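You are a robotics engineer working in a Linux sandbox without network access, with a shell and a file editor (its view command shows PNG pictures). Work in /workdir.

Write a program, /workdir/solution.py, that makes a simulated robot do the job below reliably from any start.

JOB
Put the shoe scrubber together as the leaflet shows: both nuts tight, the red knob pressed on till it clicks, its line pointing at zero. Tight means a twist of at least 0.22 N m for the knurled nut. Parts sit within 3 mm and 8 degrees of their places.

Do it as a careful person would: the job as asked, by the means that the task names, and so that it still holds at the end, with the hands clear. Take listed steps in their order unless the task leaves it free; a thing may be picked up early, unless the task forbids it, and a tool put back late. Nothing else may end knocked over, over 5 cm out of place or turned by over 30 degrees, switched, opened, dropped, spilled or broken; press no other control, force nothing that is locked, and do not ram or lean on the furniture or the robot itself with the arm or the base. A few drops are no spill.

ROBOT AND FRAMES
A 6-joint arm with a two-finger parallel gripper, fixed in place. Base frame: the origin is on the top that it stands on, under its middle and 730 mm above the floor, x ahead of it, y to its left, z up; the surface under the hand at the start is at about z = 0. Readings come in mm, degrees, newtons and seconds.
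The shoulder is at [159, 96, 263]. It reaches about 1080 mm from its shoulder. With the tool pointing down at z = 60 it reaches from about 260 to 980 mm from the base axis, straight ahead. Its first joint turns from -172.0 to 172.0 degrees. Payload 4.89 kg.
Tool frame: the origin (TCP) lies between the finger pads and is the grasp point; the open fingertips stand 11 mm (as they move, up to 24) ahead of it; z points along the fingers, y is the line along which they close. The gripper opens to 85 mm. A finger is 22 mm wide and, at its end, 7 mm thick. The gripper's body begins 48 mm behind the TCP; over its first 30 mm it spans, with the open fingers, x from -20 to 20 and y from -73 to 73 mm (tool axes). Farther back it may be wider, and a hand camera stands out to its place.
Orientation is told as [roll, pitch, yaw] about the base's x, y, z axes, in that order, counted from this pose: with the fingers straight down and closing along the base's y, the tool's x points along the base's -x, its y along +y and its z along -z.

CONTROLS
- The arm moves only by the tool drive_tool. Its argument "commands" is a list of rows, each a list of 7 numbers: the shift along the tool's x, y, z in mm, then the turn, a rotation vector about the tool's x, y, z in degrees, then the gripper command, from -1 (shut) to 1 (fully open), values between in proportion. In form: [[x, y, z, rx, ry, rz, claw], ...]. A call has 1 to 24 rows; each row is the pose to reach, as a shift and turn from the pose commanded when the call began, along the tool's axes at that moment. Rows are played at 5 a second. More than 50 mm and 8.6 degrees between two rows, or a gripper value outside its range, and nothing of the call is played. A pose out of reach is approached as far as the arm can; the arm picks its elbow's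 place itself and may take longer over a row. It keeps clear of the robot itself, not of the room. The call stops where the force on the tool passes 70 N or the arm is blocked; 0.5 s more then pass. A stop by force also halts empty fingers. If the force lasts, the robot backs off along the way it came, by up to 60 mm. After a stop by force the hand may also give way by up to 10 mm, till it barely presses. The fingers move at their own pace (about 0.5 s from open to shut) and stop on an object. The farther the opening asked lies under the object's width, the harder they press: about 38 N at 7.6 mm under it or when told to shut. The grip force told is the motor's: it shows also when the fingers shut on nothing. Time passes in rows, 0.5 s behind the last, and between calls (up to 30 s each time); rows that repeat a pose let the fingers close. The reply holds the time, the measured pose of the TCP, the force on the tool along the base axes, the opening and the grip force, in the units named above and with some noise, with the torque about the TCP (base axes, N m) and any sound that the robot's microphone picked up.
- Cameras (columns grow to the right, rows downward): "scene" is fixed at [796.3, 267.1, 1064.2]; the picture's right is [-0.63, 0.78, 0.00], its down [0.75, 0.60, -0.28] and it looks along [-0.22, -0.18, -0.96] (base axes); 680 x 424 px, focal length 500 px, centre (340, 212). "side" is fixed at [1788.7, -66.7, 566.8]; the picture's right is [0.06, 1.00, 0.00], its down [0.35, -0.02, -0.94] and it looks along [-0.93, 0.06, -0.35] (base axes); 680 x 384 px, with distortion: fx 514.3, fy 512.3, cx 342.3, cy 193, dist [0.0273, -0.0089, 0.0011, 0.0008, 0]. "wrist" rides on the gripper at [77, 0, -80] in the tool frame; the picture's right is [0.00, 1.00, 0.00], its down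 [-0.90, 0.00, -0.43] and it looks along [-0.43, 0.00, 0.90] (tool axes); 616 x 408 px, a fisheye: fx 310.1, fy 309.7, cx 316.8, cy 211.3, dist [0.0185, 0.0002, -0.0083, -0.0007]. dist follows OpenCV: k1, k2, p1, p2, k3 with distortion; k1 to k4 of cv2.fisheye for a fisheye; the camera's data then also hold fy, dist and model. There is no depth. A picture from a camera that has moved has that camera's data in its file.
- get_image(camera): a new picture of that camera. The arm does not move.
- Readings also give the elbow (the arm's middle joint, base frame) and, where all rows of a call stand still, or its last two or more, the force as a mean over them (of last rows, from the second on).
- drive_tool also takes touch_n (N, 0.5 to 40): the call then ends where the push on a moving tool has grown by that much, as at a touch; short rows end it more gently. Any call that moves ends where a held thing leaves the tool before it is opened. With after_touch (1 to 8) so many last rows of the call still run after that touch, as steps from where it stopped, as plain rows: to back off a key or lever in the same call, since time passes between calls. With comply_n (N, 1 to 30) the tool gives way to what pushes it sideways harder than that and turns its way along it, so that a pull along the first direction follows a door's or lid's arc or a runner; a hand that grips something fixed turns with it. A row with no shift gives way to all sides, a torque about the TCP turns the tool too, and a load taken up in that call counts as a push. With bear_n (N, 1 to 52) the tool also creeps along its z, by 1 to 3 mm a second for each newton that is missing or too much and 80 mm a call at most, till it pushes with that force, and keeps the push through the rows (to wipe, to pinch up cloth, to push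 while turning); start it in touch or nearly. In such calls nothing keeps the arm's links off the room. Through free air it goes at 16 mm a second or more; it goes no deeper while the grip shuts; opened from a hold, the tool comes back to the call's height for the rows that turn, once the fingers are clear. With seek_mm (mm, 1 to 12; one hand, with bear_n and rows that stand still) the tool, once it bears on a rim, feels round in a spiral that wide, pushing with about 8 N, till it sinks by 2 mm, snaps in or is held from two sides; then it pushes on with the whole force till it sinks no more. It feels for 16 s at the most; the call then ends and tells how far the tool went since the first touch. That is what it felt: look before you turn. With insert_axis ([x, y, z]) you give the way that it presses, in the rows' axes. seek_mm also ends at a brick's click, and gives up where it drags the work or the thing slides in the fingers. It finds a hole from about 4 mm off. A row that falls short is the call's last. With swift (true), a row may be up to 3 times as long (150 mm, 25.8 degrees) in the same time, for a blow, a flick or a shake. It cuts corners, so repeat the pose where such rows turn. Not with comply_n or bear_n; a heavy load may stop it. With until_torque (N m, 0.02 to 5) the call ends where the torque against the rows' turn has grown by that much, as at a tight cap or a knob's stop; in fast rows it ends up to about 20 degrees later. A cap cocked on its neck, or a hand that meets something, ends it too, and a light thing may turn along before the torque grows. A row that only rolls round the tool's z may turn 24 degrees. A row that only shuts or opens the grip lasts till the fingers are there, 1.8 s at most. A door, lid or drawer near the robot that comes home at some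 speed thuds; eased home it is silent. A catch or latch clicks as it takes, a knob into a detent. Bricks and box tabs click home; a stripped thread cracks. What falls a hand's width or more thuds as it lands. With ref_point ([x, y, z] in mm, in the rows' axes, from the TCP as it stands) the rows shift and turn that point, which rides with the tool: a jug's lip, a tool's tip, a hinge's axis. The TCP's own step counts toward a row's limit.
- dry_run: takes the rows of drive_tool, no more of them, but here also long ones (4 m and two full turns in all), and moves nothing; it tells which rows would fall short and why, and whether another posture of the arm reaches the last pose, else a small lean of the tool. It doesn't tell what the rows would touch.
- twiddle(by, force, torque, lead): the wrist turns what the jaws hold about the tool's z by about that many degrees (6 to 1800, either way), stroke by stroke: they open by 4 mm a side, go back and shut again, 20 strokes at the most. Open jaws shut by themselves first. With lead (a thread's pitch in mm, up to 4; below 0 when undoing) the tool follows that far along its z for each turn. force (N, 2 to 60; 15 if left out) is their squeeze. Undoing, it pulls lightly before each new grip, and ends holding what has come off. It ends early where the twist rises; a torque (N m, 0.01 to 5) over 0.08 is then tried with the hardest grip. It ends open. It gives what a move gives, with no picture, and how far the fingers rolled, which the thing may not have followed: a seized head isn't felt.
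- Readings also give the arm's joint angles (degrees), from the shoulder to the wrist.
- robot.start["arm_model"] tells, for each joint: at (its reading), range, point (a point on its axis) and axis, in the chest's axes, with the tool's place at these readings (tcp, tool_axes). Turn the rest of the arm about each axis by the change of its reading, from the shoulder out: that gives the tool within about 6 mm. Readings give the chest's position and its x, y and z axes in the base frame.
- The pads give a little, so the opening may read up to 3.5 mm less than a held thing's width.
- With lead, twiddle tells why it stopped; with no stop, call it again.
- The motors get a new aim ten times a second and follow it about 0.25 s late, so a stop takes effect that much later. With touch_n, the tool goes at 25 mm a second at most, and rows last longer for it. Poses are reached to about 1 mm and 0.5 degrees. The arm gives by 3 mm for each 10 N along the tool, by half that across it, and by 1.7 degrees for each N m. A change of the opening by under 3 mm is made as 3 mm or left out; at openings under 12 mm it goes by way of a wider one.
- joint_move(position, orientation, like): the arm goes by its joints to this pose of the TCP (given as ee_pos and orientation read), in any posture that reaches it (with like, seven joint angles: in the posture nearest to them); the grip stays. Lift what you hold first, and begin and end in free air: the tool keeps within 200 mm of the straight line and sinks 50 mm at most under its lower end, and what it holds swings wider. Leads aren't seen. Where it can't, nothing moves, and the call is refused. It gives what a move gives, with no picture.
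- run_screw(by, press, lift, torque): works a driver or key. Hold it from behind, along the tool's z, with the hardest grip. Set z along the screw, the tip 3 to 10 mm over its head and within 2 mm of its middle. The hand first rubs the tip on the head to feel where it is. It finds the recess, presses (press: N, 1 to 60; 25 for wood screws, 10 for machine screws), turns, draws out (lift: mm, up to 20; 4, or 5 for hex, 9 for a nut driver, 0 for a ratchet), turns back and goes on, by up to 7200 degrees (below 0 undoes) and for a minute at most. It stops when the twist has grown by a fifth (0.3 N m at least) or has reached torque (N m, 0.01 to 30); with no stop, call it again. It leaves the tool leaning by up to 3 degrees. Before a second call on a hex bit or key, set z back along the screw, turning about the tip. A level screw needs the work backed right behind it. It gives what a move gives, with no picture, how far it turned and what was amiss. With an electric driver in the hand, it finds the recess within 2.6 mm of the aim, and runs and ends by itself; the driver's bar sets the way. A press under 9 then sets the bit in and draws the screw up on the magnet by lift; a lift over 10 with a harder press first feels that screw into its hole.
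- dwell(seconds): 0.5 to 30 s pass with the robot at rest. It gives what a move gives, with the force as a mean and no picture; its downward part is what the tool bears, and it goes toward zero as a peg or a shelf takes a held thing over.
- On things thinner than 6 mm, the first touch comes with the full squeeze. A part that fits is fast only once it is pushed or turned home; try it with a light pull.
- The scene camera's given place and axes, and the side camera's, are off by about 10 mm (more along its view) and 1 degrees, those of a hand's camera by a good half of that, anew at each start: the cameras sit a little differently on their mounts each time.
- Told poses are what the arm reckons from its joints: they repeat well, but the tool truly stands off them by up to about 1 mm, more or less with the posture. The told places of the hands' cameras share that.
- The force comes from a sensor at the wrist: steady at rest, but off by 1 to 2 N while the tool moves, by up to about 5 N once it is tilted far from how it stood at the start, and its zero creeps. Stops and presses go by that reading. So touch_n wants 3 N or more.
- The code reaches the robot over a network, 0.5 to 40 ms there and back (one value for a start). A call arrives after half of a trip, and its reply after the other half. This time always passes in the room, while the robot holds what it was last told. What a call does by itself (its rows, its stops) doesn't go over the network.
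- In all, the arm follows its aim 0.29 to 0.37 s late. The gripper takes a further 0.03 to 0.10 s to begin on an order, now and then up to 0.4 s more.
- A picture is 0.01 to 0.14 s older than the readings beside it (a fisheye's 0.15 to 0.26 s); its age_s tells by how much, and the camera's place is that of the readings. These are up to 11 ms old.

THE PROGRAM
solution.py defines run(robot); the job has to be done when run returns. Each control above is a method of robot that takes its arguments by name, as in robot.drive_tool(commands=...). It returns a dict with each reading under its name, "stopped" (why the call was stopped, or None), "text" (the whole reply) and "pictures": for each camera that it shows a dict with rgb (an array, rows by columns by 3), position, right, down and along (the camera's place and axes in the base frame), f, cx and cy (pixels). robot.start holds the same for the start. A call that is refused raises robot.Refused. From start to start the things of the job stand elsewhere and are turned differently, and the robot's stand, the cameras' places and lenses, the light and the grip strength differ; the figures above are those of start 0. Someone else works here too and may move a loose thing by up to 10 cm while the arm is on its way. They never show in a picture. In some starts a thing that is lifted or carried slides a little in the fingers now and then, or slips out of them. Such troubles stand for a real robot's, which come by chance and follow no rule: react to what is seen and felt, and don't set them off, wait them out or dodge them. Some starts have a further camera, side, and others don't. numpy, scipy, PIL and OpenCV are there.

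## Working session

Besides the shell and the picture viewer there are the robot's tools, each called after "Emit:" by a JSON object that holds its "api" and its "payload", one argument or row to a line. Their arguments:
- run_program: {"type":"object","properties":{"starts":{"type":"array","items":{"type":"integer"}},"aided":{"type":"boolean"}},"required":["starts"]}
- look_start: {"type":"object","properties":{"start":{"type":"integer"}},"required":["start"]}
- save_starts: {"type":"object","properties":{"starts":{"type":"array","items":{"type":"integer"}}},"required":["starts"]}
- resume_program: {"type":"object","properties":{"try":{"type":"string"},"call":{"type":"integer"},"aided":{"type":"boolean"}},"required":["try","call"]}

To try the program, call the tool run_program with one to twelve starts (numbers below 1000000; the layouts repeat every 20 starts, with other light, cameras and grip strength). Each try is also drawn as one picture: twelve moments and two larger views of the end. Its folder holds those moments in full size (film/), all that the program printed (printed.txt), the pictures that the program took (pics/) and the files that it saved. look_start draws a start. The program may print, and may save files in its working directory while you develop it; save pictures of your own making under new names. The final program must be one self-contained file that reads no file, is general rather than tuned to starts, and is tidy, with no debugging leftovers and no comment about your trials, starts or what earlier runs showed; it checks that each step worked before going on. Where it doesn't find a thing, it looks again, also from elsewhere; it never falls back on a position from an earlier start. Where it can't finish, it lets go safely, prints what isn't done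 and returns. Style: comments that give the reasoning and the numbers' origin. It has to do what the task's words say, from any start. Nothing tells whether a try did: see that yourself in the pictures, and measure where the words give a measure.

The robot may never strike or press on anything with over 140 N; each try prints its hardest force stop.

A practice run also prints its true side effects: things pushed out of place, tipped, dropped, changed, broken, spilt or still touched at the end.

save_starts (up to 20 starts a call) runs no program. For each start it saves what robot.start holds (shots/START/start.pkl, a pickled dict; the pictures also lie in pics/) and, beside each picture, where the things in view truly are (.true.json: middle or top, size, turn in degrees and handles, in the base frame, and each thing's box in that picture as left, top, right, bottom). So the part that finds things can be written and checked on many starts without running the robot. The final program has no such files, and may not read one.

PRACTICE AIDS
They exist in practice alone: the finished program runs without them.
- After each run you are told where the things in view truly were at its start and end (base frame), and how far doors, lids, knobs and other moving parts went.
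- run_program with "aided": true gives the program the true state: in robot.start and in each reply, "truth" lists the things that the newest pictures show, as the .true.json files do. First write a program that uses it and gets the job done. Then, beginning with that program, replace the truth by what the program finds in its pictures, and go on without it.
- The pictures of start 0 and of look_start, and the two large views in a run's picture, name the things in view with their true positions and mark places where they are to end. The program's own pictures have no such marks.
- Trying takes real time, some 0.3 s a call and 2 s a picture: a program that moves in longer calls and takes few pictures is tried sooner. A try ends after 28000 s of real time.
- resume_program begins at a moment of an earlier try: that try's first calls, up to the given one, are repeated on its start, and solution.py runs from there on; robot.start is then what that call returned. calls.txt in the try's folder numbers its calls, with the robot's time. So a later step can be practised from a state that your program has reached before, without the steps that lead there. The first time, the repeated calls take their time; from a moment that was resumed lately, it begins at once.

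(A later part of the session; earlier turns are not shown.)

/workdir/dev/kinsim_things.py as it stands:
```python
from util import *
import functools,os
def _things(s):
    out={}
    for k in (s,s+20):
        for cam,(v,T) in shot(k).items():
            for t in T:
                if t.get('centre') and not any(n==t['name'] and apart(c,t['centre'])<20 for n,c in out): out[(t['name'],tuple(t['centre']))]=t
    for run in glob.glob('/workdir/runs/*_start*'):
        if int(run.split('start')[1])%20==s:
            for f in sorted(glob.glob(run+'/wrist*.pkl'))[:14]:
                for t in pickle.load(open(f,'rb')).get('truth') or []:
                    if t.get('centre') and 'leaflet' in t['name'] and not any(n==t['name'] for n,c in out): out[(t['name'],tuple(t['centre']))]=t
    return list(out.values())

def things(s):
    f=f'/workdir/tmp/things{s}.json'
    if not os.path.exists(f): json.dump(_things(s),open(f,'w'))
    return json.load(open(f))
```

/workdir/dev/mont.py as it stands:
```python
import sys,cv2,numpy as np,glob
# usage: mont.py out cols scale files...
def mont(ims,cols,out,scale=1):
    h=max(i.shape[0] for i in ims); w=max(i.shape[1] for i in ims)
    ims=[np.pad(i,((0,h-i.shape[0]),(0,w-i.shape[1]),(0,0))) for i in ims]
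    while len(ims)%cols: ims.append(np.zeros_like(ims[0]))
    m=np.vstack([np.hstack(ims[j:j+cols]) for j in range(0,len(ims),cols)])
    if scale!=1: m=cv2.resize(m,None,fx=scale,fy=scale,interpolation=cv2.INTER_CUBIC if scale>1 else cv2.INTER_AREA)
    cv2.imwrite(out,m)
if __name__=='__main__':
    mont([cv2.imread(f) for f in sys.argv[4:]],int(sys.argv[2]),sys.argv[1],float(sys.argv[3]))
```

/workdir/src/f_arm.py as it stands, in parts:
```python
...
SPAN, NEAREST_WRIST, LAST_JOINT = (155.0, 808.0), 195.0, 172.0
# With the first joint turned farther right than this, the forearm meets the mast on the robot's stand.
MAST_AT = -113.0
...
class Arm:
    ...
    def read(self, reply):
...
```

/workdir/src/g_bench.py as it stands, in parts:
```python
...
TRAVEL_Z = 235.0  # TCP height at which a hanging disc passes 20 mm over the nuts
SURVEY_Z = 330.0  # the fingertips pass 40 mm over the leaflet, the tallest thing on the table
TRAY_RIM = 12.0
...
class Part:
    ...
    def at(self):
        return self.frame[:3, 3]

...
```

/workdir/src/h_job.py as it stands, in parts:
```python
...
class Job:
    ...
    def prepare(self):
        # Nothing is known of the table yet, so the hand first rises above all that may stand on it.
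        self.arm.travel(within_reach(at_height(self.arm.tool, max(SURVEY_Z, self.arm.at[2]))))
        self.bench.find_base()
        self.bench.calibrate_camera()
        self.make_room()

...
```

```bash
cd /workdir && cat src/d_models.py src/e_find.py; cat dev/hook.py; cat dev/summ.py
```

```text
# ------------------------------------------------------------------ the scrubber's shapes
# Measured on the parts. The base's frame lies on the table under its middle, x toward
# the teal panel, y toward the guard's channel. A part's frame lies in the middle of its top.

BASE_HALF, PANEL_Z, DECK_Z = (160.0, 85.0), 57.5, 58.0
SPINDLES = ((-100.0, -14.0), (30.0, -14.0))
SPINDLE_HALF, SHOULDER_Z, SPINDLE_TOP = 6.0, 146.0, 164.0
RING, RING_TOP = (124.0, 42.0), 70.0
CHANNEL, CHANNEL_TOP = (-35.0, 62.0), 74.0
KNOB_PIN, KNOB_PIN_TOP, KNOB_TOP = (124.0, -40.0), 70.0, 80.0
NUT_TOP, THREAD_PITCH = 172.0, 1.25
GUARD_HALF, GUARD_HEIGHT = 99.5, 110.0
HUB = 15.0  # radius of a collar's or disc's hub


def base_edges(eye, stacks=(DECK_Z, DECK_Z), guard=False):
    """Edges of the base that stay in sight when its spindles are stacked to these heights."""
    pin = np.array([*KNOB_PIN, PANEL_Z])
    drain = [[-35.2 + 6 * i, -58 + 6 * j, DECK_Z] for i in (-1, 0, 1) for j in (-1, 0, 1)]
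    parts = [outline(circle(25.5, RING_TOP, DARK, 40, RING), PANEL_Z, eye),
             outline(circle(21.3, RING_TOP - 1.5, DARK, 40, RING, hole=True), PANEL_Z, eye),
             outline(rectangle(-140.3, 70.3, 54.5, 69.4, CHANNEL_TOP, DARK, (30, 4), 2), DECK_Z, eye),
             outline(circle(7.8, 59.0, ANY, 16, KNOB_PIN), PANEL_Z, eye),
             edge_rows(drain, [1, 0, 0], [0, 1, 0], DOT), edge_rows(drain, [0, 1, 0], [1, 0, 0], DOT),
             line(pin + [0, 18.5, 0], pin + [0, 21.5, 0], [1, 0, 0], LINE, 3)]
    for (x, y), top in zip(SPINDLES, stacks):
        for i, j in ((1, 1), (1, -1), (-1, 1), (-1, -1)):
            corner = np.array([x + i * SPINDLE_HALF, y + j * SPINDLE_HALF])
            if top < 130 and ((eye[:2] - corner) * [i, j] > 0).any():
                count = int(140 - top) // 6 + 2
                parts.append(line([*corner, top + 4], [*corner, SHOULDER_Z - 5], [i, -j, 0], ANY, count))
    edges = np.vstack(parts)
    hidden = np.zeros(len(edges), bool)
    for at, top in zip(SPINDLES, stacks):
        off_spindle = np.linalg.norm(edges[:, :2] - at, axis=1) > 12
        hidden |= off_spindle & hidden_by_drum(edges[:, :3], eye, at, 10, DECK_Z, SPINDLE_TOP + 8)
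        if top > DECK_Z:
            hidden |= hidden_by_drum(edges[:, :3], eye, at, 44 if top > 80 else 27, DECK_Z, top - 2)
    if guard:
        hidden |= crosses_box(eye, edges[:, :3], [-137, 58, CHANNEL_TOP], [67, 66, 172])
    return edges[~hidden]


def square_hole(half, kind):
    return rectangle(-half, half, -half, half, 0, kind, (8, 8), 1.0, hole=True)


def collar_edges(eye):
    flange = outline(circle(24.8, -13.2, DARK, 36), -14.3, eye)
    return np.vstack([square_hole(6.9, ANY), circle(14.4, 0, ANY, 24),
                      flange[~hidden_by_drum(flange[:, :3], eye, (0, 0), HUB + 1, -13, 0)]])


def disc_edges(eye):
    core = circle(22, -13, BRIGHT, 20)
    return np.vstack([square_hole(6.5, BRIGHT), circle(HUB, 0, ANY, 28),
                      core[~hidden_by_drum(core[:, :3], eye, (0, 0), HUB + 1, -13, 0)]])


def nut_edges(eye):
    return np.vstack([circle(8, 0, REDDER, 32), circle(15, -0.5, ANY, 20)])


def knob_edges(eye):
    """The knob's white line runs from its middle toward its y."""
    rim, face = circle(15.4, -1.5, REDDER, 40), circle(14.1, 0, ANY, 32)
    round_edges = np.vstack([rim[~facing(rim, eye)], face[facing(face, eye)]])
    return np.vstack([round_edges[(round_edges[:, 1] < 0) | (np.abs(round_edges[:, 0]) > 3)],
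                      line([-1.3, 3.5, 0], [-1.3, 14, 0], [-1, 0, 0], BRIGHT, 10),
                      line([1.3, 3.5, 0], [1.3, 14, 0], [1, 0, 0], BRIGHT, 10),
                      line([-0.6, 2.2, 0], [0.6, 2.2, 0], [0, -1, 0], BRIGHT, 2)])


def cup_edges(eye):
    return np.vstack([circle(20.8, -0.7, ANY, 40), circle(18.4, -0.7, BRIGHT, 40, hole=True)])


def guard_edges(eye):
    """The guard's top runs along its x. A side that is turned to the eye shows the face below instead."""
    top = rectangle(-GUARD_HALF, GUARD_HALF, -1.9, 1.9, 0, BLUER, (30, 4), 0.8)
    ends = [line([x, 0, -8], [x, 0, -85], [np.sign(x), 0, 0], BLUER, 8) for x in (-GUARD_HALF, GUARD_HALF)]
    steep = abs(eye[1]) < 0.25 * eye[2]
    top = top[steep | ~facing(top, eye)]
    return top if abs(eye[1]) < 20 else np.vstack([top, *ends])


# ------------------------------------------------------------------ finding things by their colours

def ramp(value, low, high):
    return np.clip((value - low) / (high - low), 0, 1)


# How much a pixel is of each colour, from u = log(red / green) and v = log(green / blue), which do not
# change with the light. As (u, v), blue is (-0.45, -0.6), teal (-0.45, -0.07), yellow (0.2, 1.2), orange
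# (0.6, 0.85), red (0.9, 0) and the wood (0.2, 0.3). Colour casts shift these by about 0.05.
TINTS = {'blue': lambda u, v: ramp(-v, 0.2, 0.38) * ramp(-u, 0.05, 0.2),
         'teal': lambda u, v: ramp(-u, 0.13, 0.27) * ramp(v - 0.4 * u, -0.04, 0.03),
         'yellow': lambda u, v: ramp(v, 0.5, 0.8) * ramp(u, 0.46, 0.36),
         'orange': lambda u, v: ramp(u, 0.35, 0.48) * ramp(v, 0.25, 0.45),
         'red': lambda u, v: ramp(u, 0.33, 0.55) * ramp(v, 0.36, 0.24),
         'grey': lambda u, v: ramp(np.hypot(u, v), 0.26, 0.14),
         'wood': lambda u, v: ramp(u, 0.06, 0.14) * ramp(v, 0.12, 0.2),
         'cool': lambda u, v: np.clip(-u - v, 0, 0.3)}


class Chart:
    """A view's colours, laid out on level planes around a point. Heights count from that point's."""

    def __init__(self, view, centre, reach, cell=2.5):
        self.view, self.centre, self.reach, self.cell = view, np.asarray(centre, float), reach, cell
        self.planes = {}

    def layer(self, tint, z):
        """A tint, or the logarithm of the 'light', on a plane, and which of its cells are seen."""
        if z not in self.planes:
            rgb, seen, _ = self.view.flatten(pose(self.centre + z * UP), self.reach, self.reach, self.cell)
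            self.planes[z] = cv2.split(np.log(np.maximum(rgb, 0) + 8)), seen
        (red, green, blue), seen = self.planes[z]
        values = (red + green + blue) / 3 if tint == 'light' else TINTS[tint](red - green, green - blue)
        return values, seen.astype(np.float32)

    def points(self, rows, columns, z):
        return self.centre + np.stack([columns, rows, 0 * rows], -1) * self.cell + [-self.reach, -self.reach, z]

    def mean(self, tint, z, kernel, power=1, needed=0.8):
        """Mean of a tint under a kernel, for each place of it; NaN where too little is seen."""
        values, seen = self.layer(tint, z)
        kernel = kernel.astype(np.float32) / kernel.sum()
        total, share = (cv2.filter2D(layer, -1, kernel, borderType=cv2.BORDER_CONSTANT)
                        for layer in (values ** power * seen, seen))
        return total / np.where(share > needed, share, np.nan)

    def offsets(self, reach):
        steps = np.arange(-int(reach / self.cell), int(reach / self.cell) + 1) * self.cell
        return np.meshgrid(steps, steps)

    def ring(self, tint, z, inner, outer, power=1):
        radius = np.hypot(*self.offsets(outer))
        return self.mean(tint, z, (radius >= inner) & (radius <= outer), power, 0.5 if inner > 15 else 0.8)

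    def unevenness(self, z, inner, outer):
        variance = self.ring('light', z, inner, outer, 2) - self.ring('light', z, inner, outer) ** 2
        return np.sqrt(np.maximum(variance, 0))

    def peaks(self, score, z, least):
        """(score, point) of the local bests, best first."""
        score = np.nan_to_num(score).astype(np.float32)
        best = (score >= cv2.dilate(score, np.ones((int(50 / self.cell) | 1,) * 2))) & (score > least)
        return sorted(zip(score[best].tolist(), self.points(*np.nonzero(best), z)), key=lambda peak: -peak[0])


# Each score is a product of conditions, and near 1 where the part stands.

def coloured_disc_score(tint):
    def score(chart):
        return (chart.ring(tint, 26, 9, 19) * ramp(chart.ring(tint, 14, 25, 38), 0.1, 1)
                * (1 - chart.ring(tint, 8, 47, 56)))
    return score


def white_disc_score(chart):
    """A bright core with a dark hole, among grey bristles."""
    core = chart.ring('light', 24, 10, 18)
    return (np.tanh((core - chart.ring('light', 14, 27, 38) - chart.unevenness(14, 27, 38) / 2).clip(0) / 0.2)
            * np.tanh((core - chart.ring('light', 30, 0, 5)).clip(0) / 0.25)
            * chart.ring('grey', 24, 0, 20) * ramp(chart.ring('grey', 14, 25, 36), 0.2, 0.7)
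            * ramp(chart.unevenness(24, 10, 18), 0.45, 0.15))


def collar_score(chart):
    """A dark patch, as dark toward its rim as within, on an even ground."""
    ground = chart.ring('light', 2, 30, 37) - chart.unevenness(2, 30, 37) / 2
    patch = np.maximum(chart.ring('light', 6, 17, 23), chart.ring('light', 14, 0, 14))
    return (np.tanh((ground - patch).clip(0) / 0.25) * chart.ring('grey', 10, 0, 21)
            * ramp(chart.ring('red', 24, 0, 14), 0.08, 0.01) * ramp(chart.unevenness(10, 8, 21), 0.45, 0.2))


def nut_score(chart):
    """A red cap on a dark body."""
    body = chart.ring('light', 22, 11, 15.5)
    return (ramp(chart.ring('red', 24, 0, 6), 0.05, 1) * ramp(chart.ring('red', 24, 11.5, 16), 0.5, 0)
            * np.tanh((chart.ring('light', 2, 27, 34) - body).clip(0) / 0.3))


def knob_score(chart):
    return ramp(chart.ring('red', 22, 0, 14), 0.4, 0.95) * ramp(chart.ring('red', 12, 24, 32), 0.5, 0)


def cup_score(chart):
    return ramp(chart.ring('orange', 48, 0, 20), 0.3, 1) * (1 - chart.ring('orange', 48, 26, 34))


def search_base(view, centre, reach):
    """(score, frame) of the base: a teal panel and a teal rim around a deck that is not teal."""
    chart = Chart(view, [*centre[:2], 0], reach, 5.0)
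    teal, seen = chart.layer('teal', PANEL_Z)
    east, north = chart.offsets(230)
    best = (0.0, upright(*centre[:2], 0))
    for yaw in range(0, 360, 4):
        cos, sin, _ = heading(yaw)
        x, y = east * cos + north * sin, north * cos - east * sin
        beyond = np.maximum(np.abs(x) - BASE_HALF[0], np.abs(y) - BASE_HALF[1])
        zones = ((0.6, (beyond < -3) & (x > 84)), (0.4, (beyond < 0) & (beyond > -9) & (x < 84)),
                 (-0.8, (beyond < -16) & (x < 68)), (-0.4, (beyond > 15) & (beyond < 40)))
        kernel = sum(weight * zone / zone.sum() for weight, zone in zones).astype(np.float32)
        score = cv2.filter2D(teal * seen, -1, kernel, borderType=cv2.BORDER_CONSTANT)
        cell = np.unravel_index(score.argmax(), score.shape)
        if score[cell] > best[0]:
            best = (float(score[cell]), upright(*chart.points(*cell, 0), yaw))
    return best


def search_guard(charts, z):
    """(score, frame) of the guard's top: a line as long as it, bluer in each chart than what lies just beyond."""
    first = charts[0]
    east, north = first.offsets(first.reach)
    layers = []
    for chart in charts:
        # The base and the blue discs are bluish too, but far more so than the clear guard.
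        foreign = np.maximum(chart.layer('teal', z)[0], chart.layer('blue', z)[0])
        layers.append(np.dstack([*chart.layer('cool', z), cv2.dilate(cv2.blur(foreign, (3, 3)), np.ones((7, 7)))]))
    along = np.arange(-50, 51) * first.cell
    kernel = (np.abs(along) < GUARD_HALF) * first.cell / (2 * GUARD_HALF)
    kernel -= (np.abs(along) > GUARD_HALF + 3) * kernel.max()
    best = (0.0, pose(first.centre))
    for yaw in range(180):
        frame = upright(*(first.centre + z * UP), yaw)
        cos, sin, _ = heading(yaw)
        where = [((offset + first.reach) / first.cell).astype(np.float32)
                 for offset in (east * cos - north * sin, east * sin + north * cos)]
        contrasts = []
        for chart, layer in zip(charts, layers):
            cool, seen, foreign = cv2.split(cv2.remap(layer, *where, cv2.INTER_LINEAR))
            far_side = north > apply(inverse(frame), chart.view.eye)[1]
            beyond = np.where(far_side, np.roll(cool, -3, 0), np.roll(cool, 3, 0))
            contrast = np.tanh((cool - beyond).clip(0) / 0.08) * ramp(foreign, 0.9, 0.6)
            contrasts.append(np.where(seen > 0.99, contrast, 0.3))
        score = cv2.filter2D(np.min(contrasts, 0), -1, kernel[None], borderType=cv2.BORDER_CONSTANT)
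        cell = np.unravel_index(score.argmax(), score.shape)
        if score[cell] > best[0]:
            best = (float(score[cell]), frame @ upright(east[cell], north[cell], 0))
    return best


# ---- development hooks
import pickle as _pk, time as _tm
_LOG=open('log.txt','w')
def log(*a):
    with np.printoptions(suppress=True,precision=2,linewidth=200,legacy='1.25'): print(*a,file=_LOG,flush=True)
_STD=('stopped','text','time','ee_pos','orientation','force','mean force','wrist_torque','width','finger_force','joint angles','elbow',"joints allow a turn about the tool's z of",'chest position','chest axes','truth','pictures','arm_model')
class Spy:
    def __init__(s,robot): s.r=robot; s.start=robot.start; s.Refused=robot.Refused; s.n=0; s.k=0; s.last=robot.start; s.truth=robot.start.get('truth'); globals()['_SPY']=s
    def __getattr__(s,name):
        def call(**kw):
            r=getattr(s.r,name)(**kw); s.k+=1
            if r.get('truth') and r.get('pictures'): s.truth=r['truth']
            if name=='get_image':
                l=s.last; fn=f"{kw['camera']}{s.n:03d}"; s.n+=1; log(f'  #{s.k} PIC',fn)
                _pk.dump(dict(pic=r['pictures'][kw['camera']],p=np.array(l['ee_pos']),R=rot('xyz',l['orientation'])@FINGERS_DOWN,w=l['width'],truth=r.get('truth')),open(fn+'.pkl','wb'))
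            elif name=='dry_run': log(f'  #{s.k} dry',r['text'][:150])
            else:
                s.last=r; o={k:v for k,v in kw.items() if k!='commands'}
                log(f'  #{s.k} {name[:5]}',len(kw.get('commands',[])),o or '','t',r['time'],r['ee_pos'],r['orientation'],'F',r.get('mean force',r['force']),'Tz',r['wrist_torque'][2],'w',r['width'],r['finger_force'],'j',r['joint angles'][0],r['joint angles'][1],r['joint angles'][6],('STOP '+r['stopped'][:90]) if r['stopped'] else '',{k:v for k,v in r.items() if k not in _STD and not k.startswith('stopped')} or '')
            return r
        return call
    def true(s,name): return [t for t in s.truth if t['name']==name]
def true_frame(t): return upright(*t['centre'][:2],0 if t['name']=='scrubber base' else t['foot_top_z'][1],t['yaw'])
def TRUTH(kind,fit):
    T=[t for t in (_SPY.truth or []) if t['name']==kind.name]
    if not T: return ''
    t=min(T,key=lambda t:apart(t['centre'],fit.at)); top=np.array(t['centre'])+[0,0,kind.height/2]
    return 'ERR %s yaw %.0f tilt %s'%(np.round(fit.at-top,1),wrap(fit.yaw-t['yaw'],kind.period) if kind.period else 0,t['tilt'])
import sys,re,glob,numpy as np
# compact statistics of a run's logs
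def nums(s): return [float(x) for x in re.findall(r'-?\d+\.?\d*(?:e-?\d+)?',s)]
for f in sorted(sum([glob.glob(f'/workdir/runs/{p}*/log.txt') for p in sys.argv[1:]],[])):
    print('==',f.split('/')[-2]); kind='?'
    for l in open(f):
        l=l.rstrip()
        if l.startswith('grip'): kind=l.split()[1]
        if l.startswith('held'):
            n=nums(l); a=np.array(n[:6]); sh=n[6]; b=np.array(n[7:13]); sb=n[13]; e=np.array(n[14:17]) if len(n)>14 else np.zeros(3)
            if sh<.62 or sb>sh+.1 or np.abs(e[:2]).max(initial=0)>1.3 or abs(e[2])>2.2: print(kind,l[:170])
        elif l.startswith('seated'): print(l[:140])
        elif l.startswith(('tighten','TROUBLE')): print(l[:140])
        elif l.startswith('feed') and l.endswith('True'): print(kind,l[:100])
```

```bash
cd /workdir && cat dev/kinsim.py dev/util.py; ls runs | tail -20
```

```text
# kinematic dry run of the whole job on true layouts; reports clearances to leaflet, clutter, parts, window, mast
from util import *
import sol, types, collections
sol.log=lambda *a:None; sol.TRUTH=lambda *a:''
from kinsim_things import things
def stack():
    f=sys._getframe(); o=[]
    while f and len(o)<2:
        if 'sol' in f.f_code.co_filename and f.f_code.co_name not in('play','move','travel','go','look_from','persist'): o.insert(0,f.f_code.co_name)
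        f=f.f_back
    return o
class Fake:
    class Refused(Exception): pass
    def __init__(s,n):
        s.start=pickle.load(open(f'/workdir/shots/{n}/start.pkl','rb')); s.tool=pose(s.start['ee_pos'],rot('xyz',s.start['orientation'])@FINGERS_DOWN); s.w=85; s.trace=[]; s.rows=0
    def reply(s,**k):
        return dict(ee_pos=s.tool[:3,3],orientation=Rotation.from_matrix(s.tool[:3,:3]@FINGERS_DOWN).as_euler('xyz',degrees=True),width=s.w,force=[0,0,0],wrist_torque=[0,0,0],**{'stopped':None,**k})
    def drive_tool(s,commands,**o):
        t0=s.tool; assert len(commands)<=24
        for r in commands:
            t=nudged(t0,r[:6]); d=difference(s.tool,t); assert np.linalg.norm(d[:3])<50 and np.linalg.norm(d[3:])<8.6,d
            w=(r[6]+1)*42.5; k=s.job.to_do[0].kind if s.job.to_do else CUP
            s.w=w if w>0 else (12 if s.job.bench.stacks[0]==DECK_Z and abs(t[2,3]-133)<6 else k.width)
            s.tool=t; s.note(); s.rows+=1
        return s.reply(stopped='x' if o.get('touch_n')==5 or 'until_torque' in o else None,heard='snap' if len(commands)==3 and abs(commands[0][2]-2)<.3 else '')
    def note(s):
        b=s.job.bench; import sys
        s.trace.append((s.tool,s.w,b.load and (b.load.kind,b.load.held),list(s.left),'/'.join(stack()),len(s.job.to_do)))
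    def twiddle(s,**k):
        t=s.tool
        for a in (30,60,90,0): s.tool=nudged(t,[0,0,0,0,0,a]); s.note()
        return s.reply(stopped='x')
    def dry_run(s,commands): return {'text':'' if all(reachable(nudged(s.tool,r[:6]),-2) for r in commands) else 'fall short'}
    def get_image(s,camera): return {'pictures':{camera:s.start['pictures'][camera]}}
def sim(n):
    L=n%20; T=things(L); K={k.name:k for k in KINDS}; base=[true_frame([t for t in T if t['name']=='scrubber base'][0])]
    r=Fake(n); r.left=[Part(K[t['name']],true_frame(t)) for t in T if t['name'] in K]; assert len(r.left)==13,len(r.left)
    job=r.job=Job(r); bench=job.bench
    sol.fit_edges=lambda views,model,frame,*a,**k:Fit(frame,1,100); sol.square_turn=lambda *a:0; sol.edges_as_seen=lambda *a:None
    sol.calibrate=lambda v:(np.zeros(6),999); sol.search_base=lambda *a:(1,base[0] if bench.base is None else bench.base)
    def survey(spot,floor):
        for a in(-45,45): bench.look_down_on(spot,a)
        seen=[p for p in r.left if apart(p.at,spot)<240]; bench.loose=seen+[p for p in bench.loose if p not in seen]; return seen
    bench.survey=survey
    class L2(sol._Load):
        def __init__(s,part,view): super().__init__(part,view); r.left[:]=[p for p in r.left if p is not part]
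    sol.Load=L2
    job.assemble(); job.stand_clear()
    worst=collections.defaultdict(lambda:(1e9,''))
    def note(k,v,w):
        if v<worst[k][0]: worst[k]=(v,w)
    leaf=[t for t in T if 'leaflet' in t['name']]; other=[t for t in T if t['name'] not in K and not any(w in t['name'] for w in('leaflet','tray','base'))]
    for tool,w,load,left,where,todo in r.trace:
        where=f'{where}:{13-todo}'; P=hand_points(w)
        if load:
            k,held=load; P=np.vstack([P,apply(held,np.linspace([-99,0,-110],[99,0,-110],15) if k is GUARD else circle(k.radius,-k.height,0,16)[:,:3])])
        for t in leaf: 
            q=apply(inverse(upright(*t['centre'][:2],0,t['yaw']))@tool,P); side=np.maximum(np.abs(q[:,0])-210,0)
            d=np.max([(-(q[:,1]+96)*265+q[:,2]*130)/295,((q[:,1]-96)*265+q[:,2]*40)/268,q[:,2]-265],0)
            note('leaf',np.where(side>0,np.hypot(side,np.maximum(d,0)),d).min(),where)
        for t in other:
            z=t.get('size') or [260,260,2*t['centre'][2]]
            note('clutter',clearance(tool,P,[Block(upright(*t['centre'][:2],0,t.get('yaw',0)),t['centre'][2]+z[2]/2,0,(z[0]/2,z[1]/2))]),where+t['name'])
        far=[p.block() for p in left if apart(p.at,tool[:3,3])>(30 if p.kind is not GUARD else 40)]
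        if far: note('parts',clearance(tool,P,far),where)
        a=Posture(tool); note('reach',a.spare,where); note('j1',117+a.first,where)
        sh=AXIS+137*heading(a.first+90); el=sh-a.elbow_back*heading(a.first); arm=np.linspace(sh,el,12)
        note('mast',min(apart(p,AXIS+[-140,-170,0]) for p in arm)-60-20,where)
        if L in(3,6,11,16): note('window',(arm[:,0]-AXIS[0]).min()+177,where)
        if L in(0,1,4,5,8,19): note('window',252-((arm-AXIS)@heading(141)).max(),where)
    print(n,'rows',r.rows,'' if leaf else 'NOLEAF',' | '.join(f'{k} {v:.0f}'+(f' {w}' if v<{'reach':0,'parts':8}.get(k,30) else '') for k,(v,w) in worst.items()),flush=True)
sol._Load=sol.Load
for n in map(int,sys.argv[1:]):
    try: sim(n)
    except Exception as e:
        import traceback; print(n,'EXC',traceback.format_exc()[-500:])
import sys; sys.path.insert(0,'/workdir/dev')
from sol import *
import pickle,glob,json,time
from mont import mont
np.set_printoptions(suppress=True,linewidth=200,precision=2,legacy='1.25')
def load(run,pat='wrist*.pkl'): return [pickle.load(open(f,'rb')) for f in sorted(glob.glob(f'/workdir/runs/{run}/{pat}'))]
def mkview(d,he=np.zeros(6)): return View(d['pic'],pose(d['p'],d['R']) if d['pic'].get('model')=='fisheye' else None,d.get('w') or d.get('r',{}).get('width',85),he)
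def draw(view,frame,model,s=2,crop=None,found=True,im=None):
    im=cv2.resize(view.rgb[...,::-1],None,fx=s,fy=s,interpolation=cv2.INTER_CUBIC) if im is None else im
    e=model(apply(inverse(frame),view.eye)); P=apply(frame,e[:,:3]); ok=view.sees(P); uv=view.project(P)
    for p,o in zip(uv,ok): cv2.circle(im,tuple(int(round(v*16)) for v in (p+.5)*s-.5),16,(0,255,0) if o else (0,0,255),-1,cv2.LINE_AA,4)
    if crop:
        c=((view.project(frame[:3,3])+.5)*s).astype(int); im=np.pad(im,((crop,crop),(crop,crop),(0,0))); c=np.clip(c,0,[im.shape[1]-2*crop,im.shape[0]-2*crop])
        im=im[c[1]:c[1]+2*crop,c[0]:c[0]+2*crop].copy()
    return im
def shot(s):
    st=pickle.load(open(f'/workdir/shots/{s}/start.pkl','rb')); out={}
    for cam,p in st['pictures'].items():
        T=json.load(open(f'/workdir/shots/{s}/pics/000_{cam}.true.json')); T=T if isinstance(T,list) else T['things']
        tool=pose(st['ee_pos'],rot('xyz',st['orientation'])@FINGERS_DOWN) if cam=='wrist' else None
        out[cam]=(View(p,tool),T)
    return out
def true_frame(t): return upright(*t['centre'][:2],0 if t['name']=='scrubber base' else t['foot_top_z'][1],t['yaw'])
def mount_of(run):
    for l in open(f'/workdir/runs/{run}/log.txt'):
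        if l.startswith('mount'): m=np.array(l[l.index('[')+1:l.index(']')].split(),float)
    return m
def pic(run,n):
    d=pickle.load(open(f'/workdir/runs/{run}/wrist{n:03d}.pkl','rb')); return mkview(d,mount_of(run)),d['truth']
KINDS=(COLLAR,BLUE,YELLOW,WHITE,NUT,KNOB,CUP,GUARD)
def events(run,tag):
    last=None;kind=None
    for l in open(f'/workdir/runs/{run}/log.txt'):
        if 'PIC wrist' in l: last=int(l.split('wrist')[1])
        if l.startswith('grip'): kind=[k for k in KINDS if k.name in l][0]
        if l.startswith(tag): yield kind,last,l
def truth_of(kind,v,T):
    t=min([t for t in T if t['name']==kind.name],key=lambda t:apart(t['centre'],v.tool[:3,3]))
    return upright(*t['centre'][:2],t['centre'][2]+kind.height/2,t['yaw']),t
014_start0
015_start0
017_start21
017_start35
017_start38
018_start21
018_start35
018_start38
019_start102
019_start103
019_start104
019_start105
019_start106
019_start107
019_start108
019_start109
019_start110
019_start116
019_start118
019_start119
```

```bash
cd /workdir && python - <<'E'
import re
def sub(f,a,b):
    s=open(f).read(); assert s.count(a)==1,(f,a,s.count(a)); open(f,'w').write(s.replace(a,b))
sub('src/f_arm.py',"# With the first joint turned farther right than this, the forearm meets the mast on the robot's stand.","# With the first joint turned farther right than this, the arm comes close to the mast on the robot's stand.")
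sub('src/g_bench.py',"SURVEY_Z = 330.0  # the fingertips pass 40 mm over the leaflet, the tallest thing on the table","LEAFLET_TOP = 265.0  # the tallest thing on the table\nSURVEY_Z = LEAFLET_TOP + 65  # the shut fingertips pass 40 mm over it")
sub('src/h_job.py',"max(SURVEY_Z, self.arm.at[2]))))","max(LEAFLET_TOP + 25, self.arm.at[2]))))")
E
dev/build.sh && cd dev && (python kinsim.py 20 35 31 & python kinsim.py 37 6 11; wait)
```

```text
37 rows 2026  leaf 79 | parts 13 | reach -5 assemble/prepare:0 | j1 -1 assemble/prepare:0 | mast 101
20 rows 1995  leaf 90 | clutter 46 | parts 19 | reach 9 | j1 81 | mast 141 | window 61
6 rows 1993  leaf 14 assemble/prepare:0 | parts 20 | reach 5 | j1 102 | mast 106 | window 33
35 rows 2016  leaf 81 | parts 14 | reach -4 assemble/prepare:0 | j1 0 assemble/prepare:0 | mast 106
11 rows 2009  leaf 48 | parts 20 | reach 5 | j1 103 | mast 107 | window 32
31 rows 1970  leaf 48 | parts 20 | reach 5 | j1 128 | mast 88 | window 27 assemble/prepare:0
```

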